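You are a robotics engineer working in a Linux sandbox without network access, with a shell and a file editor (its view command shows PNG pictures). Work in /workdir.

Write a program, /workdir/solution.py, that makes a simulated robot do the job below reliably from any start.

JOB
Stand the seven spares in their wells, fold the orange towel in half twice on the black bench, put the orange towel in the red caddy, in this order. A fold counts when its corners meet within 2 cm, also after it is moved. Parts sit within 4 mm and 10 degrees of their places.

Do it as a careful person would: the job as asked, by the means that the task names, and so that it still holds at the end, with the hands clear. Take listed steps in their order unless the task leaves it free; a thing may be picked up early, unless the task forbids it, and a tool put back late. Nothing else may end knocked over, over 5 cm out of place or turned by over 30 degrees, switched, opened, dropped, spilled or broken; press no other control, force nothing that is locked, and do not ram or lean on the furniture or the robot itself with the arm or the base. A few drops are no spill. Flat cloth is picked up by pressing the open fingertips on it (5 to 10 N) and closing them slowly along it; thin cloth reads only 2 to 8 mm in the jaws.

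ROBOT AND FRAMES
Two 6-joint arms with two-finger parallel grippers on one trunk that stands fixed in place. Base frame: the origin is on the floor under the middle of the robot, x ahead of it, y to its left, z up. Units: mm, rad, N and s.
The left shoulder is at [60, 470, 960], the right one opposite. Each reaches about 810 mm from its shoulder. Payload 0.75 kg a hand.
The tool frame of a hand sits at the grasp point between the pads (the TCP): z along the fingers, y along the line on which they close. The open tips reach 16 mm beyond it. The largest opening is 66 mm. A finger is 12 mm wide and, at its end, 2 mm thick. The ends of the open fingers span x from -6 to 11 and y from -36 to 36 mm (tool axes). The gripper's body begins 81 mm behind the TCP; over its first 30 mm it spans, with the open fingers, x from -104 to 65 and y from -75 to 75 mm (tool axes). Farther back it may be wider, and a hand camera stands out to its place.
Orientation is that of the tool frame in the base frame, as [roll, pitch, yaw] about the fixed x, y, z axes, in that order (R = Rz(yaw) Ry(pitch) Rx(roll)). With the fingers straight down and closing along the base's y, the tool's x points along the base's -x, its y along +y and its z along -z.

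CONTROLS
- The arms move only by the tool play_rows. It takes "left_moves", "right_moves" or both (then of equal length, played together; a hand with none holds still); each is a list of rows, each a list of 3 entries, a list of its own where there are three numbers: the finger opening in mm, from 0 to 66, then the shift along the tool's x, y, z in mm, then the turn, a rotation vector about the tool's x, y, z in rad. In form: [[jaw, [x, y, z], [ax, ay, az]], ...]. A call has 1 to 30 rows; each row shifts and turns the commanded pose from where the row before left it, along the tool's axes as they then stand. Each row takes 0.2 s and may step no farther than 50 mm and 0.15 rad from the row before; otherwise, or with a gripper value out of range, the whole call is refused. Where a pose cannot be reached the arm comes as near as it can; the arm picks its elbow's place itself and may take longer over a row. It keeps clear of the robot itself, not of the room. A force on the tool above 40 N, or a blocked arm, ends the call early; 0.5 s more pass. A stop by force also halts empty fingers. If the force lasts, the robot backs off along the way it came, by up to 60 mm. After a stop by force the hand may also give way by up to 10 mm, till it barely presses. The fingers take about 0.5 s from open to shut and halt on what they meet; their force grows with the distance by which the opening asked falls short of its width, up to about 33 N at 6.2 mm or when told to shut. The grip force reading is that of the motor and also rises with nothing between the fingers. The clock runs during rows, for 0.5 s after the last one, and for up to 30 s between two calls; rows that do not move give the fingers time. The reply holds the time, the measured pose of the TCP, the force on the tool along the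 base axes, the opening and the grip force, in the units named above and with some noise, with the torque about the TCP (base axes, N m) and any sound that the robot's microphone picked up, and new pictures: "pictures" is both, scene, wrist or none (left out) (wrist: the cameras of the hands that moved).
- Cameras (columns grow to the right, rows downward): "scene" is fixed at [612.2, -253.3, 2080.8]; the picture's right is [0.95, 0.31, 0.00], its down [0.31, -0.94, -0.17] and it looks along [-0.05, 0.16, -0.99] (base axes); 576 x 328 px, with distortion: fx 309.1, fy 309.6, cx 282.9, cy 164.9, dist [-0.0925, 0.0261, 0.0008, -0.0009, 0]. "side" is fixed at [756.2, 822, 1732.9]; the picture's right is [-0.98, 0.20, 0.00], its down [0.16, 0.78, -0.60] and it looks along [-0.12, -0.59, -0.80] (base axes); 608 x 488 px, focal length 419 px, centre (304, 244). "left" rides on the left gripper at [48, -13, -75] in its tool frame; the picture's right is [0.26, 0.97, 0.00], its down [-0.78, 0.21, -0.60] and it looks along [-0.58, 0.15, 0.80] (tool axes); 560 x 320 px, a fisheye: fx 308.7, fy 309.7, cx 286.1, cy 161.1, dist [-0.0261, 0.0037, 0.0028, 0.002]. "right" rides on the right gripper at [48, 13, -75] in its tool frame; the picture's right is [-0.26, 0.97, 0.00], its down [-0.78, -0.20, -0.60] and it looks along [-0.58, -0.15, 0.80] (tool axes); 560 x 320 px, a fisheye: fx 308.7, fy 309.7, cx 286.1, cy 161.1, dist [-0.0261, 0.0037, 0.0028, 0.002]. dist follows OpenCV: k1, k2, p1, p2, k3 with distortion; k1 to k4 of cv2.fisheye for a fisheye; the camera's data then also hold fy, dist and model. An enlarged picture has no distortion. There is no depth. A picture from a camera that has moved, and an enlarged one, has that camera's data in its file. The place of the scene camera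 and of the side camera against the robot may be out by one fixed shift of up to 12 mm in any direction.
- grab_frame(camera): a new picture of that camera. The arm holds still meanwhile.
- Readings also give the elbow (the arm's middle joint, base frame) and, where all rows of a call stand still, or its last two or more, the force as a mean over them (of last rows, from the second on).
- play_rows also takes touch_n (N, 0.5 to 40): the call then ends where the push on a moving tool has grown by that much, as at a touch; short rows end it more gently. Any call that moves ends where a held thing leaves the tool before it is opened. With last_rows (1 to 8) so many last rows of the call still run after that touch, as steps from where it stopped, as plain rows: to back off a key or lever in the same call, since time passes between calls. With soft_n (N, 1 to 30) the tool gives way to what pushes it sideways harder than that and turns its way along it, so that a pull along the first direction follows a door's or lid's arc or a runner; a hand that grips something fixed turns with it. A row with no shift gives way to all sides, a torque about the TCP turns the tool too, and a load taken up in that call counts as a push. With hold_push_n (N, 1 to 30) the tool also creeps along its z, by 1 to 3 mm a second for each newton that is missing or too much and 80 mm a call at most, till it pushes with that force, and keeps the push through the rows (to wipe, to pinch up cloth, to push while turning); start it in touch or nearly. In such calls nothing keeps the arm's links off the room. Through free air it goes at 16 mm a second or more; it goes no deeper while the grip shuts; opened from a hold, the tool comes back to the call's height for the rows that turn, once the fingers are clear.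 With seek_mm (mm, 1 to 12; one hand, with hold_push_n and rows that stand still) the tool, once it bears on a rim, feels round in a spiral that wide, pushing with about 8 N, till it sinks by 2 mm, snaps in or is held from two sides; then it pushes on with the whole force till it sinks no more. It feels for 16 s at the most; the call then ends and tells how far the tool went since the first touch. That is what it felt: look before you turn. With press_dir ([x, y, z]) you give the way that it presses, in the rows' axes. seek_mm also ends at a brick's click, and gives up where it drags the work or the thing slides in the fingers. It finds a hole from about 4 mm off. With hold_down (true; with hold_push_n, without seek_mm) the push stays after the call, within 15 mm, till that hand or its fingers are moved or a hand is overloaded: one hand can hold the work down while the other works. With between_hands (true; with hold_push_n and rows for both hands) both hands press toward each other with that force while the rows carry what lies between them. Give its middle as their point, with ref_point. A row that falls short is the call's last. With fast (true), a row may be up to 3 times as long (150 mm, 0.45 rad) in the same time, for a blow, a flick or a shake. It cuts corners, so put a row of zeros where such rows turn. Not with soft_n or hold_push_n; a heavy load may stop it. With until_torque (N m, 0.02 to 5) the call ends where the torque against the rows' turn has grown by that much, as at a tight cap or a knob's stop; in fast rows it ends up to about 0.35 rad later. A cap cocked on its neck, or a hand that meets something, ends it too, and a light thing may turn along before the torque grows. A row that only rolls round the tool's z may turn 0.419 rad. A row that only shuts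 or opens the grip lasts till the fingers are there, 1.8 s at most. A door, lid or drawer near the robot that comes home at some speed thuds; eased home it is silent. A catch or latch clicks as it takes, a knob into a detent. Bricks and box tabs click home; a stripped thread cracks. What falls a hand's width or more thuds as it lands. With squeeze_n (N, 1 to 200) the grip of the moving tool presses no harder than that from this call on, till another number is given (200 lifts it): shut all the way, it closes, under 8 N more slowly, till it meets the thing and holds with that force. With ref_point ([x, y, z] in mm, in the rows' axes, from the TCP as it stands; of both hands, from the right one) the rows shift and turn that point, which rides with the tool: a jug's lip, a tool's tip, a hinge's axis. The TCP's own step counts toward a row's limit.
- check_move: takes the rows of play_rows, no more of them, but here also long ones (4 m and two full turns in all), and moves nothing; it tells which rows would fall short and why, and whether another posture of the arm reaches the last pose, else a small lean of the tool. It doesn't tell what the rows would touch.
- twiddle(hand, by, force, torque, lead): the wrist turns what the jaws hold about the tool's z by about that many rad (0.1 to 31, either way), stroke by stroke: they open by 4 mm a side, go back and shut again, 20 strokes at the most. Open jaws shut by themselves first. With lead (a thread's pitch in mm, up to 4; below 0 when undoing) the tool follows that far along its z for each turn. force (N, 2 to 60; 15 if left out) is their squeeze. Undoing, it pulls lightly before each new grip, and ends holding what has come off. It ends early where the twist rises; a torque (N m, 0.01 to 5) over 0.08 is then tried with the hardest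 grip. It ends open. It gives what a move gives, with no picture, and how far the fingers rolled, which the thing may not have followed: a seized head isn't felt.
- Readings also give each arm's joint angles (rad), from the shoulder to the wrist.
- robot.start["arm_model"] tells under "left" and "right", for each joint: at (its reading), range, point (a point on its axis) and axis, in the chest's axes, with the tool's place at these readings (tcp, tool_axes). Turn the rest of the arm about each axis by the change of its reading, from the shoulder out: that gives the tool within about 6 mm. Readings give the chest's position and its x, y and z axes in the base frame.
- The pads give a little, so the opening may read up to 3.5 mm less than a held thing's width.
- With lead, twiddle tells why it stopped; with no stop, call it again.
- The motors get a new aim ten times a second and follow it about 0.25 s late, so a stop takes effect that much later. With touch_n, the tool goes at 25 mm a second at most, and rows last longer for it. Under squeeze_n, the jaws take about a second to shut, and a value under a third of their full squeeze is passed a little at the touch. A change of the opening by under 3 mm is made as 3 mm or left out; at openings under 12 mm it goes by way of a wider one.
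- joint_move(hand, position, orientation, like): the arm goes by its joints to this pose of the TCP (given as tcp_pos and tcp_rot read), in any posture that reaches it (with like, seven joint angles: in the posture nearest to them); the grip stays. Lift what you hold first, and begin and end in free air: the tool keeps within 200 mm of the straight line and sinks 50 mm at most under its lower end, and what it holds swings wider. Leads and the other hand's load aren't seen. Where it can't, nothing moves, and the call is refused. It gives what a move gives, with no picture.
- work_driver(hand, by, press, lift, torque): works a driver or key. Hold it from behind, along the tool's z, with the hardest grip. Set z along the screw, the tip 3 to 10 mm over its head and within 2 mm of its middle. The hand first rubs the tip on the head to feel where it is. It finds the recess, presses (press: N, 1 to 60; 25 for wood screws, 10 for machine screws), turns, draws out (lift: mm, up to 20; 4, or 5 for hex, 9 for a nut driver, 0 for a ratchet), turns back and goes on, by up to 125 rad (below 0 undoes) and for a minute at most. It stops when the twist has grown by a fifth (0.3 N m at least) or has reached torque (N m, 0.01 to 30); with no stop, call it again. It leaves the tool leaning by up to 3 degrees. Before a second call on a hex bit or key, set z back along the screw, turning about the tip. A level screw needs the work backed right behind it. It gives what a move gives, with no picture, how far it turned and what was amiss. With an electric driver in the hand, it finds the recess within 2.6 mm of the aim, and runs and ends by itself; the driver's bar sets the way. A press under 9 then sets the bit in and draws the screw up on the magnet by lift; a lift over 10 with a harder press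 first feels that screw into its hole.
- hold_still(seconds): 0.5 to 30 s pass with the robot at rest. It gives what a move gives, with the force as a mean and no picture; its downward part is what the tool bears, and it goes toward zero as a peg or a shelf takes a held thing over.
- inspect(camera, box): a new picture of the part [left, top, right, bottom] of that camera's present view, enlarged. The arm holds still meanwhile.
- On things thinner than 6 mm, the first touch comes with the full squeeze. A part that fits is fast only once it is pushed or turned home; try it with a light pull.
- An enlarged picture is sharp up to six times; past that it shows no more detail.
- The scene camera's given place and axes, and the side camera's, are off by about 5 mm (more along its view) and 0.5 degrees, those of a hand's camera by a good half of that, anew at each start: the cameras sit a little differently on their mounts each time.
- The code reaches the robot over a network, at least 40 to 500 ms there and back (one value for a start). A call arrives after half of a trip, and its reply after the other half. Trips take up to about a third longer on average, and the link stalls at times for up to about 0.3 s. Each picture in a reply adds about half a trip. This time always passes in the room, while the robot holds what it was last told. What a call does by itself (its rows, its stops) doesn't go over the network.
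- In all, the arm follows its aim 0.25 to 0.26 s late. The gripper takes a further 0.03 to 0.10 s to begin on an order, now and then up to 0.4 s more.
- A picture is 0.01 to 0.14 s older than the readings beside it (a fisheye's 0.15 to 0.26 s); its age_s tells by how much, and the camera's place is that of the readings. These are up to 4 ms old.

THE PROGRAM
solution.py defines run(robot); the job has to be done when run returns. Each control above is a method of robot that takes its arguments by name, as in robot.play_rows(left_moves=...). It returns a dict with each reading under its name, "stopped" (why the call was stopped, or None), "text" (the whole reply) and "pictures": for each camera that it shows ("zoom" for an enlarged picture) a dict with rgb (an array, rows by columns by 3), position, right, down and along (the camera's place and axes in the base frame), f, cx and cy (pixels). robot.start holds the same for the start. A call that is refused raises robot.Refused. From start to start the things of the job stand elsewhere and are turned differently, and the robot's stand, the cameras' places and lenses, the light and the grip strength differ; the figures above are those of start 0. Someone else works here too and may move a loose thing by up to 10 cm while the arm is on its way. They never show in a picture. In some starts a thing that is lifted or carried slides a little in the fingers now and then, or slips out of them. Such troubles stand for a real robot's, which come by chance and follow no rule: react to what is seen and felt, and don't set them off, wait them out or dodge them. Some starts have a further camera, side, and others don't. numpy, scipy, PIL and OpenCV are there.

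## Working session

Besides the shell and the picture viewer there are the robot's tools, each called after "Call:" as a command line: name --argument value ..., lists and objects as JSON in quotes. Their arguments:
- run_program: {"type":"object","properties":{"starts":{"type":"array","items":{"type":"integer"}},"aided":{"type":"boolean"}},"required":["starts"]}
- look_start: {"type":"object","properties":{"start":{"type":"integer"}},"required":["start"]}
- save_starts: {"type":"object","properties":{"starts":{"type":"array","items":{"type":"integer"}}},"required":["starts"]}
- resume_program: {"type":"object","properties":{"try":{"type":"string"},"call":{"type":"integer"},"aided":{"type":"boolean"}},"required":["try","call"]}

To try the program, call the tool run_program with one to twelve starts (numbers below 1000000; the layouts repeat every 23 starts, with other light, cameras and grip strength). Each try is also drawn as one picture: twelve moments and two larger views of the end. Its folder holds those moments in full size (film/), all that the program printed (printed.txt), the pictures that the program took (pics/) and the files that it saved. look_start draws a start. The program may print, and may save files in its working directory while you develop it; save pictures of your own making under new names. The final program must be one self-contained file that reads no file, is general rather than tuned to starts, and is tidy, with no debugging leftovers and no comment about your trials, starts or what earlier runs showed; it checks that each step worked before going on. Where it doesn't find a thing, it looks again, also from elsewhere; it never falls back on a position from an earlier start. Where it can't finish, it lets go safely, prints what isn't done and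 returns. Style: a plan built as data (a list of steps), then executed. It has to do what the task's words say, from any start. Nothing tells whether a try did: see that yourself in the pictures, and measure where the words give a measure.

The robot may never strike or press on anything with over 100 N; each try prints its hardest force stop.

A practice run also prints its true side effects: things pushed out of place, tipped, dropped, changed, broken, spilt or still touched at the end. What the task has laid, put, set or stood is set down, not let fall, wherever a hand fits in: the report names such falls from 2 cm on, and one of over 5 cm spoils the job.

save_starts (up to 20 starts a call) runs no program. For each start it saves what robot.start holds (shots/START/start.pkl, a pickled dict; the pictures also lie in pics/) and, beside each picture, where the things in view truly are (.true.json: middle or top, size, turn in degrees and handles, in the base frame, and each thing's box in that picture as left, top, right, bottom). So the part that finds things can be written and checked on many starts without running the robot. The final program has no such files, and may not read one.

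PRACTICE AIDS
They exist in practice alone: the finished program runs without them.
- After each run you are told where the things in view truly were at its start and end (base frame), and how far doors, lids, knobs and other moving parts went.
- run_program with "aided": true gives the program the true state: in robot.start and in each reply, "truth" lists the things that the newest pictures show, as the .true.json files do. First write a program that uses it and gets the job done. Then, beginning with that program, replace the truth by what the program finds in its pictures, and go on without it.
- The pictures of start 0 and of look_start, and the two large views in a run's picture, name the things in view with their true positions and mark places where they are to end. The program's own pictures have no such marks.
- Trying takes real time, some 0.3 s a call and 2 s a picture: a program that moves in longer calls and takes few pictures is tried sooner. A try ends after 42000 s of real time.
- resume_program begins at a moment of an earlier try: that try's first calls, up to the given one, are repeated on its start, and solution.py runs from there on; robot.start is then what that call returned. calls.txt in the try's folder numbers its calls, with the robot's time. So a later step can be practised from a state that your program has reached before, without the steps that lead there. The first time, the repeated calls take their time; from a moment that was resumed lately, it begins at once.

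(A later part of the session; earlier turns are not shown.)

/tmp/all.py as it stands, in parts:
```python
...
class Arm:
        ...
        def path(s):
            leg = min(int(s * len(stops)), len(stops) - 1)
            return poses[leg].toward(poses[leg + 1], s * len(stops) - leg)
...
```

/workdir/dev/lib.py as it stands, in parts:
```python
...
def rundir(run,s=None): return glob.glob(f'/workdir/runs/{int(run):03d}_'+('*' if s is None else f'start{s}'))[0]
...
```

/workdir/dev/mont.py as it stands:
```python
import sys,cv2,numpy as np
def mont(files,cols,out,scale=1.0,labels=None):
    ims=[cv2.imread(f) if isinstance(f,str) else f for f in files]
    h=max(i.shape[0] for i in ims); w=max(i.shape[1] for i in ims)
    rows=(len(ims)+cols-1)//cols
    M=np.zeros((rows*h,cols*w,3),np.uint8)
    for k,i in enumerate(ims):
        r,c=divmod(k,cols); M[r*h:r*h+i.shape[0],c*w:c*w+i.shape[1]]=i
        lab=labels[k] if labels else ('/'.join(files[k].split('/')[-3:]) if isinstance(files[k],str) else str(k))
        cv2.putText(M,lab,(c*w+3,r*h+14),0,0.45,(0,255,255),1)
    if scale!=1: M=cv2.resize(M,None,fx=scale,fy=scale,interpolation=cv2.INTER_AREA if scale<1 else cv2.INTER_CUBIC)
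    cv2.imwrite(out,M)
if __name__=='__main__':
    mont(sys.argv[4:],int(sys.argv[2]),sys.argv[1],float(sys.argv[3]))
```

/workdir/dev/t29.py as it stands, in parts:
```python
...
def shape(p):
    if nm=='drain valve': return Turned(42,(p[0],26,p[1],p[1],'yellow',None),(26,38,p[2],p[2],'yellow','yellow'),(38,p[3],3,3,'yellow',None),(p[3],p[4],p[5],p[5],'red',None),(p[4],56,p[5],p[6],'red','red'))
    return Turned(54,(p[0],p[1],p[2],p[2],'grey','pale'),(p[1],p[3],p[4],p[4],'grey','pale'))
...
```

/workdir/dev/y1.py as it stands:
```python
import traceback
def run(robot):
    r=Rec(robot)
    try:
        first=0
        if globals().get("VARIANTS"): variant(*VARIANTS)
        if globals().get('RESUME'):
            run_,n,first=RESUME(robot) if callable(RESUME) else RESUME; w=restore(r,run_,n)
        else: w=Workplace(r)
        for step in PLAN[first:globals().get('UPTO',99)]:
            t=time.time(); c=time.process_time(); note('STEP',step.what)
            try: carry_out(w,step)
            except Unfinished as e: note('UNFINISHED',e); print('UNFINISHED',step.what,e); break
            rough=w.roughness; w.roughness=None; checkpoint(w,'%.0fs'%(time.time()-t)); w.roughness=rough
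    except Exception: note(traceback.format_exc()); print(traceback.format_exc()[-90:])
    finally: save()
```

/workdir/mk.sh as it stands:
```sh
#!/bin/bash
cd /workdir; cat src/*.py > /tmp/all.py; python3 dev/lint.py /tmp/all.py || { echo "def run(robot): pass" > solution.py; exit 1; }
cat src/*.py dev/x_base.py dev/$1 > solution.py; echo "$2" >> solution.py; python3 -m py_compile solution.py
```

Call:
run_program --starts '[200,201,202,203,204,206,207,208,209,210,211,212]'

```text
start 200: the program ran to its end; ended at 1255 s after 846 calls; force stops 0; side effects: none; picture: runs/076_start200/film.png
truly, at the start (base frame, mm): grease pot middle [526.0, 411.0, 762.0], turned 21.0 degrees; small descaler bottle middle [477.0, 337.0, 780.0], turned 155.0 degrees; yellow thermostat carton middle [586.0, 277.0, 773.0], turned 13.0 degrees; drain valve middle [336.0, 286.0, 766.0], turned -19.0 degrees; anode rod middle [386.0, 355.0, 786.0], turned -59.0 degrees; sealant stick middle [493.0, 263.0, 774.0], turned -97.0 degrees; blue lamp carton middle [386.0, 251.0, 765.0], turned -53.0 degrees; orange towel middle [482.0, -49.0, 743.0], its own corners [[363.0, -254.0, 741.0], [616.0, -242.0, 743.0], [596.0, 156.0, 741.0], [352.0, 145.0, 741.0]], 97% lying open; black bench top [612.0, -85.0, 738.0], turned -94.0 degrees; red caddy top [450.0, -471.0, 742.0], turned -94.0 degrees; red caddy middle [452.0, -435.0, 753.0], turned -94.0 degrees
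truly, at the end (base frame, mm): grease pot middle [598.0, -334.0, 766.0], turned -41.0 degrees; small descaler bottle middle [546.0, -330.0, 784.0], turned 151.0 degrees; yellow thermostat carton middle [498.0, -328.0, 777.0], turned -94.0 degrees; drain valve middle [452.0, -322.0, 770.0], turned -80.0 degrees; anode rod middle [407.0, -320.0, 790.0], turned -139.0 degrees; sealant stick middle [364.0, -318.0, 778.0], turned 169.0 degrees; blue lamp carton middle [320.0, -314.0, 769.0], turned -92.0 degrees; orange towel middle [450.0, -464.0, 753.0], its own corners [[355.0, -408.0, 751.0], [355.0, -408.0, 745.0], [361.0, -407.0, 762.0], [347.0, -405.0, 757.0]], 27% lying open; black bench top [612.0, -85.0, 738.0], turned -94.0 degrees; red caddy top [450.0, -471.0, 742.0], turned -94.0 degrees
While trying to stand the thermostat carton in its well: the thermostat carton isn't in its well yet
The job is done.

start 201: the program ran to its end; ended at 895 s after 657 calls; force stops 0; side effects: none; picture: runs/076_start201/film.png
truly, at the start (base frame, mm): grease pot middle [552.0, 302.0, 762.0], turned -140.0 degrees; small descaler bottle middle [655.0, 334.0, 780.0], turned 134.0 degrees; yellow thermostat carton middle [291.0, 328.0, 773.0], turned 167.0 degrees; drain valve middle [283.0, 494.0, 766.0], turned -38.0 degrees; anode rod middle [439.0, 411.0, 786.0], turned -90.0 degrees; sealant stick middle [350.0, 363.0, 774.0], turned -79.0 degrees; blue lamp carton middle [420.0, 305.0, 765.0], turned 10.0 degrees; orange towel middle [441.0, 38.0, 743.0], its own corners [[326.0, -169.0, 741.0], [578.0, -152.0, 743.0], [550.0, 245.0, 741.0], [307.0, 229.0, 741.0]], 97% lying open; black bench top [592.0, 19.0, 738.0], turned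 -89.0 degrees; red caddy top [463.0, -379.0, 742.0], turned -89.0 degrees; red caddy middle [462.0, -343.0, 753.0], turned -89.0 degrees
truly, at the end (base frame, mm): grease pot middle [600.0, -230.0, 766.0], turned 131.0 degrees; small descaler bottle middle [547.0, -230.0, 784.0], turned 62.0 degrees; yellow thermostat carton middle [500.0, -231.0, 777.0], turned 91.0 degrees; drain valve middle [451.0, -233.0, 770.0], turned 150.0 degrees; anode rod middle [406.0, -6.0, 790.0], turned -150.0 degrees; sealant stick middle [350.0, 363.0, 774.0], turned -79.0 degrees; blue lamp carton middle [420.0, 305.0, 765.0], turned 10.0 degrees; orange towel middle [441.0, 38.0, 742.0], its own corners [[326.0, -169.0, 741.0], [578.0, -152.0, 743.0], [550.0, 245.0, 741.0], [307.0, 229.0, 741.0]], 97% lying open; black bench top [592.0, 19.0, 738.0], turned -89.0 degrees; red caddy top [463.0, -379.0, 742.0], turned -89.0 degrees
While trying to stand the anode rod in its well: the anode rod isn't where it was seen
While trying to stand the anode rod in its well: no hand can get at the anode rod
While trying to stand the anode rod in its well: no hand can get at the anode rod
While trying to stand the anode rod in its well: the anode rod lies otherwise than it seemed
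While trying to stand the anode rod in its well: no hand can get at the anode rod
While trying to stand the anode rod in its well: the anode rod lies otherwise than it seemed
While trying to stand the anode rod in its well: the anode rod lies otherwise than it seemed
While trying to stand the anode rod in its well: the anode rod lies otherwise than it seemed
While trying to stand the anode rod in its well: no hand can get at the anode rod
While trying to stand the anode rod in its well: the anode rod lies otherwise than it seemed
Stopped: it went wrong 10 times. Not done: stand the anode rod in its well; stand the sealant stick in its well; stand the lamp carton in its well; check that all spares stand in their wells; fold the towel in half along its length; fold the towel in half across; square the towel's corners; put the towel in the caddy; square the towel's corners in the caddy; check that the spares still stand in their wells.

start 202: the program ran to its end; ended at 976 s after 619 calls; force stops 0; side effects: none; picture: runs/076_start202/film.png
truly, at the start (base frame, mm): grease pot middle [275.0, 309.0, 759.0], turned 30.0 degrees; small descaler bottle middle [410.0, 282.0, 777.0], turned -123.0 degrees; yellow thermostat carton middle [614.0, 379.0, 770.0], turned 113.0 degrees; drain valve middle [499.0, 349.0, 763.0], turned 36.0 degrees; anode rod middle [373.0, 412.0, 783.0], turned -57.0 degrees; sealant stick middle [589.0, 477.0, 771.0], turned -57.0 degrees; blue lamp carton middle [559.0, 413.0, 762.0], turned -156.0 degrees; orange towel middle [461.0, 39.0, 739.0], its own corners [[296.0, -131.0, 738.0], [544.0, -180.0, 740.0], [621.0, 210.0, 738.0], [381.0, 258.0, 738.0]], 97% lying open; black bench top [568.0, -21.0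, 735.0], turned -94.0 degrees; red caddy top [407.0, -407.0, 739.0], turned -94.0 degrees; red caddy middle [409.0, -371.0, 750.0], turned -94.0 degrees
truly, at the end (base frame, mm): grease pot middle [554.0, -271.0, 763.0], turned 28.0 degrees; small descaler bottle middle [503.0, -265.0, 781.0], turned 172.0 degrees; yellow thermostat carton middle [455.0, -262.0, 774.0], turned 86.0 degrees; drain valve middle [408.0, -258.0, 767.0], turned -43.0 degrees; anode rod middle [364.0, -256.0, 787.0], turned -131.0 degrees; sealant stick middle [320.0, -254.0, 775.0], turned -149.0 degrees; blue lamp carton middle [276.0, -250.0, 766.0], turned 87.0 degrees; orange towel middle [403.0, -410.0, 750.0], its own corners [[310.0, -353.0, 747.0], [310.0, -353.0, 742.0], [315.0, -350.0, 759.0], [297.0, -351.0, 754.0]], 27% lying open; black bench top [568.0, -21.0, 735.0], turned -94.0 degrees; red caddy top [407.0, -407.0, 739.0], turned -94.0 degrees; red caddy middle [409.0, -371.0, 750.0], turned -94.0 degrees
The job is done.

start 203: the program ran to its end; ended at 1151 s after 727 calls; force stops 0; side effects: none; picture: runs/076_start203/film.png
truly, at the start (base frame, mm): grease pot middle [622.0, 350.0, 761.0], turned 98.0 degrees; small descaler bottle middle [346.0, 362.0, 779.0], turned 58.0 degrees; yellow thermostat carton middle [492.0, 305.0, 772.0], turned -144.0 degrees; drain valve middle [408.0, 294.0, 765.0], turned -60.0 degrees; anode rod middle [404.0, 416.0, 785.0], turned -100.0 degrees; sealant stick middle [730.0, 275.0, 773.0], turned 158.0 degrees; blue lamp carton middle [509.0, 367.0, 764.0], turned -144.0 degrees; orange towel middle [454.0, 7.0, 741.0], its own corners [[295.0, -169.0, 740.0], [544.0, -209.0,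 742.0], [607.0, 184.0, 740.0], [366.0, 223.0, 740.0]], 97% lying open; black bench top [608.0, -71.0, 737.0], turned -95.0 degrees; red caddy top [441.0, -454.0, 741.0], turned -95.0 degrees; red caddy middle [444.0, -418.0, 752.0], turned -95.0 degrees
truly, at the end (base frame, mm): grease pot middle [592.0, -319.0, 765.0], turned 92.0 degrees; small descaler bottle middle [538.0, -316.0, 783.0], turned 15.0 degrees; yellow thermostat carton middle [491.0, -312.0, 776.0], turned 85.0 degrees; drain valve middle [443.0, -307.0, 769.0], turned -124.0 degrees; anode rod middle [399.0, -303.0, 789.0], turned -163.0 degrees; sealant stick middle [357.0, -300.0, 777.0], turned 111.0 degrees; blue lamp carton middle [312.0, -297.0, 768.0], turned 178.0 degrees; orange towel middle [435.0, -455.0, 752.0], its own corners [[335.0, -399.0, 749.0], [338.0, -399.0, 744.0], [344.0, -403.0, 762.0], [332.0, -398.0, 756.0]], 27% lying open; black bench top [608.0, -71.0, 737.0], turned -95.0 degrees; red caddy top [441.0, -454.0, 741.0], turned -95.0 degrees
While trying to stand the grease pot in its well: the right hand lost its hold
While trying to put the towel in the caddy: the towel isn't where it was seen
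The job is done.

start 204: the program ran to its end; ended at 761 s after 520 calls; force stops 0; side effects: none; picture: runs/076_start204/film.png
truly, at the start (base frame, mm): grease pot middle [174.0, 768.0, 773.0], turned 134.0 degrees; small descaler bottle middle [482.0, 511.0, 770.0], turned -111.0 degrees; yellow thermostat carton middle [438.0, 799.0, 784.0], turned 130.0 degrees; drain valve middle [250.0, 627.0, 763.0], turned 125.0 degrees; anode rod middle [121.0, 651.0, 798.0], turned -59.0 degrees; sealant stick middle [-4.0, 658.0, 785.0], turned -68.0 degrees; blue lamp carton middle [363.0, 843.0, 777.0], turned 133.0 degrees; orange towel middle [403.0, 452.0, 753.0], its own corners [[461.0, 223.0, 752.0], [633.0, 408.0, 754.0], [342.0, 677.0, 752.0], [175.0, 499.0, 752.0]], 97% lying open; black bench top [533.0, 503.0, 749.0], turned -47.0 degrees; red caddy top [704.0, 121.0, 753.0], turned -47.0 degrees; red caddy middle [680.0, 147.0, 764.0], turned -47.0 degrees
truly, at the end (base frame, mm): grease pot middle [706.0, 322.0, 777.0], turned 132.0 degrees; small descaler bottle middle [667.0, 285.0, 795.0], turned 50.0 degrees; yellow thermostat carton middle [632.0, 253.0, 788.0], turned 133.0 degrees; drain valve middle [599.0, 222.0, 781.0], turned 148.0 degrees; anode rod middle [121.0, 651.0, 798.0], turned -59.0 degrees; sealant stick middle [-4.0, 658.0, 785.0], turned -68.0 degrees; blue lamp carton middle [363.0, 843.0, 777.0], turned 133.0 degrees; orange towel middle [403.0, 452.0, 753.0], its own corners [[461.0, 223.0, 752.0], [633.0, 408.0, 754.0], [342.0, 677.0, 752.0], [175.0, 499.0, 752.0]], 97% lying open; black bench top [533.0, 503.0, 749.0], turned -47.0 degrees; red caddy top [704.0, 121.0, 753.0], turned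 -47.0 degrees
While trying to stand the anode rod in its well: no hand can get at the anode rod
While trying to stand the anode rod in its well: no hand can get at the anode rod
While trying to stand the anode rod in its well: no hand can get at the anode rod
While trying to stand the anode rod in its well: the anode rod lies otherwise than it seemed
While trying to stand the anode rod in its well: the anode rod lies otherwise than it seemed
While trying to stand the anode rod in its well: no hand can get at the anode rod
While trying to stand the anode rod in its well: the anode rod lies otherwise than it seemed
While trying to stand the anode rod in its well: the anode rod lies otherwise than it seemed
While trying to stand the anode rod in its well: the anode rod lies otherwise than it seemed
While trying to stand the anode rod in its well: the anode rod lies otherwise than it seemed
Stopped: it went wrong 10 times. Not done: stand the anode rod in its well; stand the sealant stick in its well; stand the lamp carton in its well; check that all spares stand in their wells; fold the towel in half along its length; fold the towel in half across; square the towel's corners; put the towel in the caddy; square the towel's corners in the caddy; check that the spares still stand in their wells.

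start 206: the program ran to its end; ended at 1340 s after 690 calls; force stops 0; side effects: none; picture: runs/076_start206/film.png
truly, at the start (base frame, mm): grease pot middle [652.0, 312.0, 773.0], turned -127.0 degrees; small descaler bottle middle [694.0, 390.0, 791.0], turned 124.0 degrees; yellow thermostat carton middle [451.0, 408.0, 784.0], turned -94.0 degrees; drain valve middle [582.0, 460.0, 777.0], turned 62.0 degrees; anode rod middle [539.0, 402.0, 797.0], turned -84.0 degrees; sealant stick middle [496.0, 313.0, 785.0], turned 121.0 degrees; blue lamp carton middle [417.0, 506.0, 776.0], turned -98.0 degrees; orange towel middle [464.0, 3.0, 753.0], its own corners [[330.0, -192.0, 752.0], [583.0, -199.0, 754.0], [593.0, 199.0, 752.0], [349.0, 206.0, 752.0]], 97% lying open; black bench top [649.0, -23.0, 749.0], turned -89.0 degrees; red caddy top [520.0, -421.0, 753.0], turned -89.0 degrees; red caddy middle [520.0, -385.0, 764.0], turned -89.0 degrees
truly, at the end (base frame, mm): grease pot middle [658.0, -272.0, 777.0], turned 174.0 degrees; small descaler bottle middle [604.0, -272.0, 795.0], turned 61.0 degrees; yellow thermostat carton middle [556.0, -273.0, 788.0], turned -89.0 degrees; drain valve middle [510.0, -275.0, 781.0], turned -14.0 degrees; anode rod middle [464.0, -275.0, 801.0], turned -140.0 degrees; sealant stick middle [422.0, -275.0, 789.0], turned 58.0 degrees; blue lamp carton middle [377.0, -277.0, 780.0], turned -178.0 degrees; orange towel middle [521.0, -416.0, 765.0], its own corners [[416.0, -372.0, 761.0], [417.0, -371.0, 756.0], [423.0, -377.0, 774.0], [412.0, -378.0, 768.0]], 26% lying open; black bench top [649.0, -23.0, 749.0], turned -89.0 degrees; red caddy top [521.0, -421.0, 753.0], turned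 -89.0 degrees
While trying to stand the grease pot in its well: the fingers missed the grease pot
The job is done.

start 207: the program ran to its end; ended at 999 s after 648 calls; force stops 0; side effects: none; picture: runs/076_start207/film.png
truly, at the start (base frame, mm): grease pot middle [616.0, 390.0, 754.0], turned 169.0 degrees; small descaler bottle middle [665.0, 169.0, 772.0], turned -12.0 degrees; yellow thermostat carton middle [484.0, 342.0, 765.0], turned 51.0 degrees; drain valve middle [375.0, 391.0, 758.0], turned 23.0 degrees; anode rod middle [540.0, 325.0, 779.0], turned -77.0 degrees; sealant stick middle [389.0, 493.0, 766.0], turned 89.0 degrees; blue lamp carton middle [492.0, 274.0, 758.0], turned 52.0 degrees; orange towel middle [505.0, 7.0, 735.0], its own corners [[385.0, -198.0, 733.0], [638.0, -187.0, 735.0], [619.0, 211.0, 733.0], [375.0, 200.0, 733.0]], 97% lying open; black bench top [664.0, -25.0, 730.0], turned -92.0 degrees; red caddy top [513.0, -415.0, 734.0], turned -92.0 degrees
truly, at the end (base frame, mm): grease pot middle [659.0, -274.0, 758.0], turned 117.0 degrees; small descaler bottle middle [603.0, -272.0, 776.0], turned -56.0 degrees; yellow thermostat carton middle [557.0, -271.0, 769.0], turned -92.0 degrees; drain valve middle [511.0, -269.0, 762.0], turned -115.0 degrees; anode rod middle [466.0, -267.0, 783.0], turned -124.0 degrees; sealant stick middle [422.0, -265.0, 770.0], turned -35.0 degrees; blue lamp carton middle [377.0, -261.0, 762.0], turned -2.0 degrees; orange towel middle [515.0, -409.0, 746.0], its own corners [[411.0, -369.0, 742.0], [413.0, -367.0, 737.0], [415.0, -367.0, 755.0], [404.0, -367.0, 749.0]], 27% lying open; black bench top [664.0, -25.0, 730.0], turned -92.0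 degrees; red caddy top [513.0, -415.0, 734.0], turned -92.0 degrees
While trying to stand the grease pot in its well: the grease pot lies otherwise than it seemed
The job is done.

start 208: the program ran to its end; ended at 920 s after 598 calls; force stops 0; side effects: none; picture: runs/076_start208/film.png
truly, at the start (base frame, mm): grease pot middle [610.0, 338.0, 754.0], turned 177.0 degrees; small descaler bottle middle [305.0, 315.0, 772.0], turned -118.0 degrees; yellow thermostat carton middle [424.0, 337.0, 765.0], turned -13.0 degrees; drain valve middle [415.0, 518.0, 758.0], turned 112.0 degrees; anode rod middle [431.0, 416.0, 779.0], turned -47.0 degrees; sealant stick middle [583.0, 497.0, 766.0], turned -133.0 degrees; blue lamp carton middle [466.0, 515.0, 758.0], turned 95.0 degrees; orange towel middle [422.0, 80.0, 735.0], its own corners [[326.0, -136.0, 733.0], [576.0, -98.0, 735.0], [514.0, 295.0, 733.0], [272.0, 259.0, 733.0]], 97% lying open; black bench top [631.0, 43.0, 730.0], turned -85.0 degrees; red caddy top [530.0, -363.0, 734.0], turned -85.0 degrees; red caddy middle [527.0, -327.0, 745.0], turned -85.0 degrees
truly, at the end (base frame, mm): grease pot middle [657.0, -204.0, 758.0], turned 107.0 degrees; small descaler bottle middle [603.0, -210.0, 776.0], turned 175.0 degrees; yellow thermostat carton middle [555.0, -213.0, 769.0], turned -85.0 degrees; drain valve middle [509.0, -217.0, 762.0], turned -3.0 degrees; anode rod middle [465.0, -221.0, 783.0], turned -116.0 degrees; sealant stick middle [422.0, -224.0, 770.0], turned 141.0 degrees; blue lamp carton middle [378.0, -228.0, 762.0], turned 5.0 degrees; orange towel middle [527.0, -358.0, 746.0], its own corners [[425.0, -320.0, 743.0], [427.0, -319.0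, 737.0], [427.0, -323.0, 754.0], [416.0, -319.0, 749.0]], 26% lying open; black bench top [631.0, 43.0, 730.0], turned -85.0 degrees; red caddy top [530.0, -363.0, 734.0], turned -85.0 degrees
The job is done.

start 209: the program ran to its end; ended at 1139 s after 605 calls; force stops 0; side effects: none; picture: runs/076_start209/film.png
truly, at the start (base frame, mm): grease pot middle [649.0, 457.0, 762.0], turned 80.0 degrees; small descaler bottle middle [382.0, 475.0, 780.0], turned -34.0 degrees; yellow thermostat carton middle [567.0, 262.0, 773.0], turned 150.0 degrees; drain valve middle [553.0, 511.0, 766.0], turned 113.0 degrees; anode rod middle [487.0, 321.0, 787.0], turned -52.0 degrees; sealant stick middle [404.0, 341.0, 774.0], turned 81.0 degrees; blue lamp carton middle [269.0, 275.0, 766.0], turned -91.0 degrees; orange towel middle [452.0, 12.0, 743.0], its own corners [[325.0, -189.0, 741.0], [578.0, -186.0, 743.0], [573.0, 212.0, 741.0], [329.0, 210.0, 741.0]], 98% lying open; black bench top [579.0, -23.0, 738.0], turned -91.0 degrees; red caddy top [434.0, -415.0, 742.0], turned -91.0 degrees; red caddy middle [435.0, -379.0, 753.0], turned -91.0 degrees
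truly, at the end (base frame, mm): grease pot middle [577.0, -271.0, 766.0], turned -22.0 degrees; small descaler bottle middle [524.0, -270.0, 784.0], turned -106.0 degrees; yellow thermostat carton middle [476.0, -270.0, 777.0], turned 88.0 degrees; drain valve middle [429.0, -267.0, 770.0], turned 1.0 degrees; anode rod middle [385.0, -266.0, 791.0], turned -134.0 degrees; sealant stick middle [342.0, -265.0, 778.0], turned 9.0 degrees; blue lamp carton middle [298.0, -264.0, 770.0], turned -92.0 degrees; orange towel middle [430.0, -419.0, 754.0], its own corners [[333.0, -365.0, 751.0], [334.0, -365.0, 745.0], [336.0, -365.0, 763.0], [329.0, -363.0, 758.0]], 27% lying open; black bench top [579.0, -23.0, 738.0], turned -91.0 degrees; red caddy top [434.0, -415.0, 742.0], turned -91.0 degrees
The job is done.

start 210: the program ran to its end; ended at 987 s after 613 calls; force stops 0; side effects: none; picture: runs/076_start210/film.png
truly, at the start (base frame, mm): grease pot middle [379.0, 482.0, 771.0], turned -90.0 degrees; small descaler bottle middle [553.0, 282.0, 789.0], turned -37.0 degrees; yellow thermostat carton middle [680.0, 249.0, 782.0], turned -58.0 degrees; drain valve middle [676.0, 334.0, 775.0], turned 17.0 degrees; anode rod middle [475.0, 347.0, 795.0], turned -121.0 degrees; sealant stick middle [421.0, 428.0, 783.0], turned -96.0 degrees; blue lamp carton middle [394.0, 297.0, 774.0], turned 23.0 degrees; orange towel middle [459.0, 49.0, 751.0], its own corners [[358.0, -165.0, 750.0], [608.0, -132.0, 752.0], [555.0, 262.0, 750.0], [313.0, 231.0, 750.0]], 97% lying open; black bench top [593.0, -2.0, 747.0], turned -92.0 degrees; red caddy top [445.0, -394.0, 751.0], turned -92.0 degrees; red caddy middle [446.0, -358.0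, 762.0], turned -92.0 degrees
truly, at the end (base frame, mm): grease pot middle [589.0, -250.0, 775.0], turned 180.0 degrees; small descaler bottle middle [536.0, -249.0, 793.0], turned -120.0 degrees; yellow thermostat carton middle [488.0, -248.0, 786.0], turned -91.0 degrees; drain valve middle [442.0, -246.0, 779.0], turned -91.0 degrees; anode rod middle [397.0, -244.0, 799.0], turned 180.0 degrees; sealant stick middle [354.0, -243.0, 787.0], turned 171.0 degrees; blue lamp carton middle [309.0, -242.0, 778.0], turned -1.0 degrees; orange towel middle [442.0, -388.0, 763.0], its own corners [[346.0, -336.0, 759.0], [346.0, -337.0, 754.0], [354.0, -329.0, 770.0], [341.0, -336.0, 766.0]], 27% lying open; black bench top [593.0, -2.0, 747.0], turned -92.0 degrees; red caddy top [445.0, -394.0, 751.0], turned -92.0 degrees; red caddy middle [446.0, -358.0, 762.0], turned -92.0 degrees
The job is done.

start 211: the program ran to its end; ended at 1015 s after 607 calls; force stops 0; side effects: none; picture: runs/076_start211/film.png
truly, at the start (base frame, mm): grease pot middle [420.0, 323.0, 762.0], turned 46.0 degrees; small descaler bottle middle [289.0, 490.0, 780.0], turned 40.0 degrees; yellow thermostat carton middle [391.0, 439.0, 773.0], turned 123.0 degrees; drain valve middle [294.0, 571.0, 766.0], turned 87.0 degrees; anode rod middle [275.0, 391.0, 786.0], turned -94.0 degrees; sealant stick middle [702.0, 420.0, 774.0], turned -34.0 degrees; blue lamp carton middle [572.0, 433.0, 765.0], turned 19.0 degrees; orange towel middle [449.0, 48.0, 742.0], its own corners [[339.0, -162.0, 741.0], [591.0, -139.0, 743.0], [554.0, 257.0, 741.0], [311.0, 236.0, 741.0]], 97% lying open; black bench top [588.0, 26.0, 738.0], turned -89.0 degrees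; red caddy top [459.0, -372.0, 742.0], turned -89.0 degrees; red caddy middle [459.0, -336.0, 753.0], turned -89.0 degrees
truly, at the end (base frame, mm): grease pot middle [597.0, -223.0, 766.0], turned -28.0 degrees; small descaler bottle middle [543.0, -223.0, 784.0], turned -95.0 degrees; yellow thermostat carton middle [496.0, -223.0, 777.0], turned 91.0 degrees; drain valve middle [449.0, -224.0, 770.0], turned -90.0 degrees; anode rod middle [404.0, -225.0, 790.0], turned -74.0 degrees; sealant stick middle [361.0, -226.0, 778.0], turned -122.0 degrees; blue lamp carton middle [316.0, -226.0, 769.0], turned -89.0 degrees; orange towel middle [456.0, -372.0, 753.0], its own corners [[353.0, -327.0, 750.0], [353.0, -327.0, 745.0], [361.0, -323.0, 762.0], [347.0, -331.0, 758.0]], 27% lying open; black bench top [588.0, 26.0, 738.0], turned -89.0 degrees; red caddy top [460.0, -372.0, 742.0], turned -89.0 degrees
The job is done.

start 212: the program ran to its end; ended at 1046 s after 663 calls; force stops 0; side effects: none; picture: runs/076_start212/film.png
truly, at the start (base frame, mm): grease pot middle [325.0, 302.0, 764.0], turned -62.0 degrees; small descaler bottle middle [519.0, 427.0, 782.0], turned -102.0 degrees; yellow thermostat carton middle [279.0, 387.0, 775.0], turned 71.0 degrees; drain valve middle [569.0, 349.0, 768.0], turned -110.0 degrees; anode rod middle [440.0, 438.0, 788.0], turned -76.0 degrees; sealant stick middle [526.0, 491.0, 776.0], turned 84.0 degrees; blue lamp carton middle [648.0, 123.0, 767.0], turned -68.0 degrees; orange towel middle [436.0, 16.0, 745.0], its own corners [[312.0, -186.0, 743.0], [564.0, -180.0, 745.0], [554.0, 217.0, 743.0], [310.0, 213.0, 743.0]], 97% lying open; black bench top [534.0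, -29.0, 740.0], turned -94.0 degrees; red caddy top [373.0, -415.0, 744.0], turned -94.0 degrees; red caddy middle [375.0, -379.0, 755.0], turned -94.0 degrees
truly, at the end (base frame, mm): grease pot middle [521.0, -276.0, 768.0], turned -141.0 degrees; small descaler bottle middle [466.0, -274.0, 786.0], turned 147.0 degrees; yellow thermostat carton middle [419.0, -272.0, 779.0], turned 86.0 degrees; drain valve middle [374.0, -269.0, 772.0], turned 144.0 degrees; anode rod middle [329.0, -265.0, 792.0], turned -156.0 degrees; sealant stick middle [286.0, -262.0, 780.0], turned 2.0 degrees; blue lamp carton middle [243.0, -260.0, 771.0], turned 86.0 degrees; orange towel middle [368.0, -416.0, 756.0], its own corners [[273.0, -356.0, 753.0], [274.0, -355.0, 747.0], [281.0, -358.0, 767.0], [269.0, -356.0, 760.0]], 27% lying open; black bench top [534.0, -29.0, 740.0], turned -94.0 degrees; red caddy top [373.0, -415.0, 744.0], turned -94.0 degrees; red caddy middle [375.0, -379.0, 755.0], turned -94.0 degrees
While trying to stand the lamp carton in its well: the lamp carton slid in the fingers
The job is done.
```

```bash
cd /workdir && tail -5 runs/076_start201/calls.txt | cut -c1-150; cat > dev/pp.py <<'E'
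"""pp.py run:start:pattern:a:b ... : raw pictures of a run"""
from lib import *
ims=[];lab=[]
for a in sys.argv[1:]:
    run,s,pat,lo,hi=a.split(':')
    for f in sorted(glob.glob(rundir(run,s)+'/pics/*%s*.png'%pat))[int(lo):int(hi) if hi else None]:
        im=cv2.imread(f); k=min(400/im.shape[1],280/im.shape[0]); ims.append(cv2.resize(im,None,fx=k,fy=k,interpolation=cv2.INTER_AREA)); lab.append(s+' '+os.path.basename(f)[:-4])
print(len(ims)); mont(ims,4,'/workdir/view/a.png',labels=lab)
E
ls runs/076_start201/pics | wc -l; ls runs/076_start201/pics | tail -4; cd dev; python3 pp.py 76:201:right:-6: 76:201:left:-2: 76:204:left:-8:
```

```text
653 884.9 s grab_frame
654 886.4 s play_rows
655 887.4 s play_rows
656 889.5 s play_rows
657 895.4 s play_rows
750
691_left.json
691_left.png
694_left.json
694_left.png
16
```

View /workdir/view/a.png

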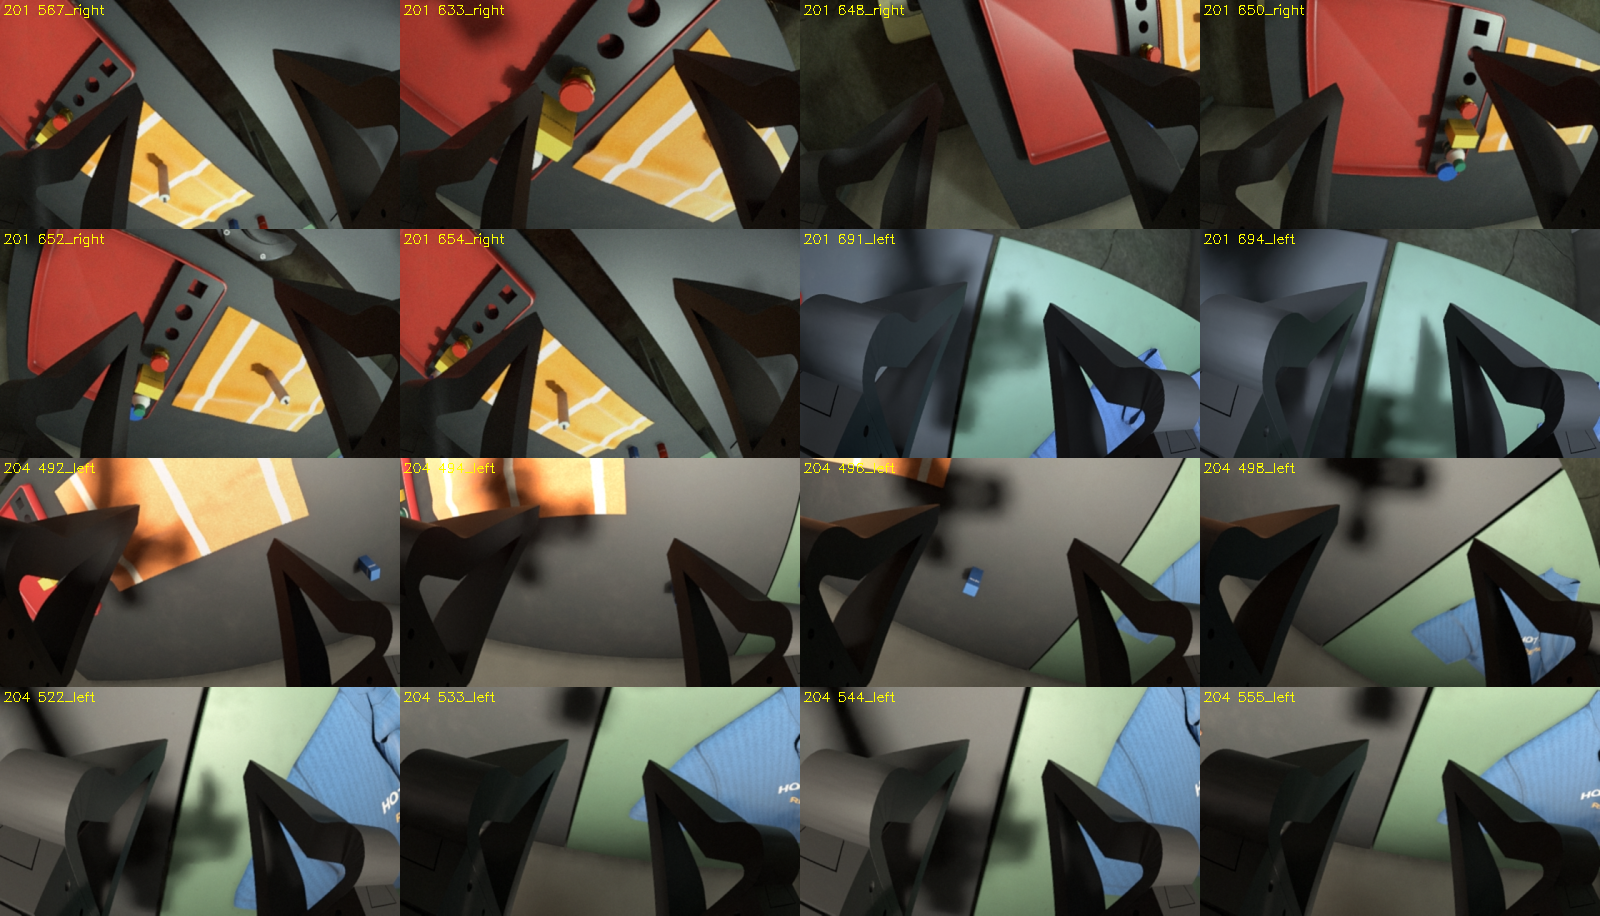

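```bash
cd /workdir && cat src/37_spotting.py; sed -n 35,147p src/20_edges.py; ./mk.sh y1.py "TRIES=4; UPTO=8"
```

```text
# ---------------------------------------------------------------- spotting the spares in pictures

HUES = {"blue": (208, 48), "green": (150, 45), "red": (0, 26), "yellow": (48, 24)}  # middle and reach, degrees
TOWEL_LIGHT = np.array([1.0, 0.55, 0.25], np.float32)  # the tint of what the towel throws onto upright faces
DIRECTIONS = 8
OVERHEAD_RANGE = 1400.0
LIKELY = 0.2  # likeness from which a spare counts as recognised


def ramp(x, low, high):
    return np.clip((x - low) / (high - low), 0, 1)


@per_view
def balanced(view):
    """The picture scaled, channel by channel, so that the bench's grey is 1."""
    rgb = cv2.GaussianBlur(view.rgb, (0, 0), 0.8).astype(np.float32)
    some = rgb[::5, ::5].reshape(-1, 3)
    some = np.vstack([some[(some.min(axis=1) > 35) & (some.max(axis=1) < 235)], [100, 100, 100]])
    casts, cast = np.log(some / some.mean(axis=1, keepdims=True)), np.zeros(3)
    for within in (0.25, 0.12):
        distance = np.linalg.norm(casts - cast, axis=1)
        greys = distance <= max(within, distance.min())
        cast = np.median(casts[greys & (some[:, 2] >= np.percentile(some[greys, 2], 75))], axis=0)
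    return rgb / (np.exp(cast) * np.median(some[greys])).astype(np.float32)


@per_view
def rarity(view):
    """For each pixel of an overview, how far its colour is too rare to be that of the towel or the caddy."""
    bins = tuple(np.moveaxis(cv2.GaussianBlur(view.rgb, (0, 0), 1.5) // 8, -1, 0))
    counts = np.bincount(np.ravel_multi_index(bins, (32,) * 3).ravel(), minlength=32 ** 3).reshape((32,) * 3)
    area = 27 * ndimage.uniform_filter(counts.astype(float), 3) * (OVERHEAD_RANGE / view.focal[0]) ** 2
    return 1 - 0.7 * ramp(area, 2500, 5000).astype(np.float32)[bins]


def colour_agreement(rgb, colours, rare):
    """How well balanced pixels agree with these of the COLOURS; glare and deep shade half agree with all."""
    hue, saturation, value = np.moveaxis(cv2.cvtColor(rgb, cv2.COLOR_RGB2HSV), -1, 0)
    saturation = saturation * value / (value + 0.12)
    grey, bright = ramp(saturation, 0.45, 0.2), ramp(value, 1.1, 1.6)
    middle, reach = np.array([HUES.get(colour, (0, 1)) for colour in COLOURS])[colours].T
    agrees = ramp(np.abs(wrap(hue - middle, 360)), reach, reach / 2) * ramp(saturation, 0.06, 0.2)
    washed_out = ramp(saturation, 0.25, 0.12) * (0.6 * bright + 0.25 * ramp(value, 0.5, 0.3))
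    agrees = np.select([colours == COLOURS.index("grey"), colours == COLOURS.index("pale")],
                       [grey, grey * (0.5 + 0.5 * bright)], np.maximum(agrees, washed_out))
    return agrees * rare


@per_view
def edge_maps(view, slack):
    """For each direction, how strong an edge runs that way within slack pixels of each pixel, from 0 to 255."""
    squares = sum((cv2.Sobel(tone, -1, 0, 1) - 1j * cv2.Sobel(tone, -1, 1, 0)) ** 2 for tone in cv2.split(tones(view)))
    power, double = step_power(np.sqrt(np.abs(squares)) / 4, tones(view)[..., 0]), np.angle(squares)
    disc = cv2.getStructuringElement(cv2.MORPH_ELLIPSE, (2 * slack + 1, 2 * slack + 1))
    maps = (power * ramp(np.cos(double - 2 * math.pi * i / DIRECTIONS), 0.55, 0.9) for i in range(DIRECTIONS))
    return np.array([cv2.dilate(cv2.convertScaleAbs(strength, alpha=255), disc) for strength in maps])


def colour_match(view, shape, pose, shifts=np.zeros((1, 3))):
    """How well the picture shows each of a spare's colours in its place, for each shift of its pose."""
    points, normals, colours, shares = shape.patches(pose.inverse()(view.pose.p))
    pixels, upright = view.pixels(pose(points) + shifts[:, None]), normals @ pose.R[2] < 0.6
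    rgb, seen, rare = sample(balanced(view), pixels), in_sight(view, pixels), 1.0
    if view.source[0] == "scene":
        rare = np.where(rgb[..., 0] > np.maximum(1.55 * rgb[..., 2], 0.9), sample(rarity(view), pixels), 1)
    agrees = colour_agreement(rgb, colours, rare)
    for tint in (0.5, 1.0):
        agrees = np.maximum(agrees, 0.7 * upright * colour_agreement(rgb / TOWEL_LIGHT ** tint, colours, rare))
    kinds = 2 * colours + upright
    parts = (kinds[:, None] == np.unique(kinds)) * shares[:, None]
    areas = seen @ parts + 1e-9
    weights = np.sqrt(areas)
    return np.exp(np.sum(weights * np.log(0.05 + (agrees * seen) @ parts / areas), axis=1) / weights.sum(axis=1))


def edge_match(view, maps, shape, pose, shifts):
    """How well the picture shows a spare's edges, for each shift of its pose."""
    points, tangents = (column[::2] for column in shape.edges(pose.inverse()(view.pose.p)))
    along = view.pixels(pose(points + tangents)) - view.pixels(pose(points))
    layers = np.round(np.arctan2(along[:, 1], along[:, 0]) * DIRECTIONS / math.pi).astype(int) % DIRECTIONS
    pixels = view.pixels(pose(points) + shifts[:, None])
    at, seen = np.clip(np.round(pixels), 0, view.size - 1).astype(int), in_sight(view, pixels)
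    strengths = maps[layers, at[..., 1], at[..., 0]] / 255
    return np.sum(strengths * seen, axis=1) / np.maximum(seen.sum(axis=1), 0.7 * len(points))


def hide_behind(view, shape, pose):
    """Marks what a spare hides of a picture."""
    outline = cv2.convexHull(np.round(view.pixels(pose(shape.creases[0]))).astype(np.int32))
    cv2.polylines(cv2.fillConvexPoly(view.hidden, outline, 1), [outline], True, 1, 5)


def fit_spare(view, shape, anchor, freedom, colour_weight=0.5):
    """The best fit of a spare near where it is expected, with its likeness by edges and colours."""
    scale = view.focal[0] / length(shape.middle(anchor) - view.pose.p)
    finest = max(2.5, 1.6 * scale)
    reaches = [reach for reach in (24, 14, 8, 5) if 1.6 * finest < reach < 2 * scale * length(freedom[:2])]
    fit = Fit(view, shape.edges, anchor, freedom, reaches + [1.6 * finest, finest])
    colour = float(colour_match(view, shape, fit.pose)[0]) ** colour_weight
    fit.likeness = fit.score * colour * min(fit.share / 0.6, 1) / shape.clearness
    return fit


def spot_spare(view, shape, places, stances, count=4):
    """The best fits of a spare that rests in one of these stances on any of these places, best first."""
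    found, pixels = [], view.pixels(places + 25 * UP)
    places, pixels = places[view.holds(pixels)], pixels[view.holds(pixels)]
    if len(places) == 0:
        return []
    far = float(np.median(np.linalg.norm(places - view.pose.p, axis=1)))
    slack = int(np.clip(round(1.6 * view.focal[0] / far), 1, 5))
    maps = edge_maps(view, slack)
    busy = cv2.blur(np.sort(maps[:, ::3, ::3], axis=0)[-1] ** 2, (9 * slack, 9 * slack))
    places = places[busy[(pixels[:, 1] / 3).astype(int), (pixels[:, 0] / 3).astype(int)] > 0.06]
    cells = np.floor(places[:, :2] / min(far / 6, 100)) @ [1, 1000]
    for cell in np.unique(cells):
        middle = places[cells == cell].mean(axis=0)
        shifts = places[cells == cell] - middle
        for rest in shape.rests(stances):
            pose = rest.shifted(middle)
            scores = edge_match(view, maps, shape, pose, shifts)
            best = np.argsort(-scores)[:12]
            if scores[best[0]] > 0.3:
                scores = scores[best] * colour_match(view, shape, pose, shifts[best])
                found.append((scores.max(), pose.shifted(shifts[best[np.argmax(scores)]])))
    fits = []
    for _, pose in sorted(found, key=lambda f: -f[0]):
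        if sum(length(shape.middle(pose) - shape.middle(fit.pose)) < 20 for fit in fits) < 2:
            freedom = carried(pose.p - shape.middle(pose)) @ loose(2.5, 2.5, 1.5, 0.02, 0.1)
            fits.append(fit_spare(view, shape, pose, freedom, 1.0))
            if len(fits) == 2 * count:
                break
    return sorted(fits, key=lambda fit: -fit.likeness)



def line_edge(a, b, step):
    a, b = np.asarray(a, float), np.asarray(b, float)
    n = max(1, int(round(length(b - a) / step)))
    return a + np.outer((np.arange(n) + 0.5) / n, b - a), np.tile(unit(b - a), (n, 1))


def ring_edge(centre, radius, step):
    a = np.linspace(0, 2 * math.pi, max(8, int(2 * math.pi * radius / step)), endpoint=False)
    return (centre + radius * np.column_stack([np.cos(a), np.sin(a), 0 * a]),
            np.column_stack([-np.sin(a), np.cos(a), 0 * a]))


def joined(edges):
    return tuple(np.concatenate(column) for column in zip(*edges))


class EdgeProbe:
    """The steps in a picture found across a model's projected edges."""

    CHOICES = 4

    def __init__(self, view, points, tangents, reach):
        pixels = view.pixels(points)
        along = unit(view.pixels(points + 0.2 * tangents) - pixels)
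        self.seen = in_sight(view, pixels)
        self.origin, self.normal = pixels, np.column_stack([-along[:, 1], along[:, 0]])
        offsets = np.arange(-reach - 1.5, reach + 1.6, 0.5)
        grid = pixels[:, None] + self.normal[:, None] * offsets[:, None]
        strips = [sample(tones(view), grid + along[:, None] * s) for s in (-1.5, 0.0, 1.5)]
        profile = sum(strips) / 3
        across = np.linalg.norm(profile[:, 2:] - profile[:, :-2], axis=-1)
        aslant = np.linalg.norm(strips[2] - strips[0], axis=-1)[:, 1:-1] / 3
        before, here, after = across[:, :-2], across[:, 1:-1], across[:, 2:]
        peak = (here >= before) & (here > after) & in_sight(view, grid[:, 2:-2])
        power = peak * step_power(here - 1.2 * aslant[:, 1:-1], profile[:, 2:-2, 0])
        best = np.argsort(-power, axis=1)[:, :self.CHOICES]
        fine = offsets[2:-2] + 0.25 * (after - before) / np.maximum(2 * here - before - after, 1e-6)
        self.offset = np.clip(np.take_along_axis(fine, best, 1), -reach - 1, reach + 1)
        self.power = np.take_along_axis(power, best, 1) * self.seen[:, None]

    def gaps(self, pixels):
        return np.sum((pixels - self.origin) * self.normal, axis=1)

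    def pull(self, pixels, blur):
        """For each point, the offset that the steps near it ask for, and how firmly."""
        weight = self.power * np.exp(-0.5 * ((self.offset - self.gaps(pixels)[:, None]) / blur) ** 2)
        best = np.argmax(weight, axis=1)[:, None]
        return np.take_along_axis(self.offset, best, 1)[:, 0], np.take_along_axis(weight, best, 1)[:, 0]


class Fit:
    """The pose that lays a model's edges on the steps in a picture.

    edges(eye) gives the model's points and tangents as seen from a place in the model's axes.
    freedom holds, column by column, one standard deviation of each nudge that the anchor may take.
    """

    PROBE = np.array([0.01, 0.01, 0.01, 1e-4, 1e-4, 1e-4])

    def __init__(self, view, edges, anchor, freedom, reaches=(8, 4, 2.5), guess=None):
        x = np.linalg.lstsq(freedom, (guess or anchor).minus(anchor), rcond=None)[0]
        for reach in reaches:
            pose = anchor.nudged(freedom @ x)
            points, tangents = edges(pose.inverse()(view.pose.p))
            probe = EdgeProbe(view, pose(points), tangents @ pose.R.T, reach)
            for blur in (reach * 0.6, reach * 0.4, reach * 0.3):
                pose = anchor.nudged(freedom @ x)
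                pixels = view.pixels(pose(points))
                goal, weight = probe.pull(pixels, blur)
                gap = probe.gaps(pixels)
                slope = np.column_stack([probe.gaps(view.pixels(pose.nudged(step)(points))) - gap
                                         for step in np.diag(self.PROBE)]) / self.PROBE
                firm = slope.T * weight / (2 * blur) ** 2
                self.firmness, self.push = firm @ slope, firm @ (goal - gap)
                normal = np.eye(len(x)) + freedom.T @ self.firmness @ freedom
                step = np.linalg.solve(normal, freedom.T @ self.push - x)
                x = x + step
        self.view, self.pose = view, anchor.nudged(freedom @ x)
        self.push = self.push - self.firmness @ freedom @ step
        self.share = float(probe.seen.mean())
        self.score = float(weight.sum() / max(probe.seen.sum(), 20))
        self.spread = freedom @ np.linalg.inv(normal) @ freedom.T
        self.strain = length(x)


def loose(x=0.0, y=0.0, z=0.0, tilt=0.0, spin=0.0):
    """Freedom for a Fit: standard deviations in mm and rad along the base axes."""
    sigma = np.array([x, y, z, tilt, tilt, spin])
    return np.diag(sigma)[:, sigma > 0]


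def best_nudge(view, image, points, weights, anchor, freedom, credit, rounds=10, count=800):
    """Random search for the pose at which the weighted samples of an image at a model's points sum highest.

    Points out of sight are given this much credit.
    """
    random = np.random.default_rng(0)
    arms, size = points @ anchor.R.T, freedom.shape[1]
    mean, root = np.zeros(size), 1.3 * np.eye(size)
    for _ in range(rounds):
        x = mean + random.standard_normal((count, size)) @ root.T
        x[0] = mean
        six = x @ freedom.T
        moved = anchor.p + six[:, None, :3] + arms @ Rotation.from_rotvec(six[:, 3:]).as_matrix().transpose(0, 2, 1)
        pixels = view.pixels(moved)
        values = np.where(in_sight(view, pixels), sample(image, pixels), credit * np.sign(weights))
        score = values @ weights - 0.002 * np.sum(x * x, axis=1)
        elite = x[np.argsort(-score)[:count // 12]]
        mean, root = elite.mean(axis=0), np.linalg.cholesky(1.3 * np.cov(elite.T) + 1e-6 * np.eye(size))
    return anchor.nudged(freedom @ mean)
```

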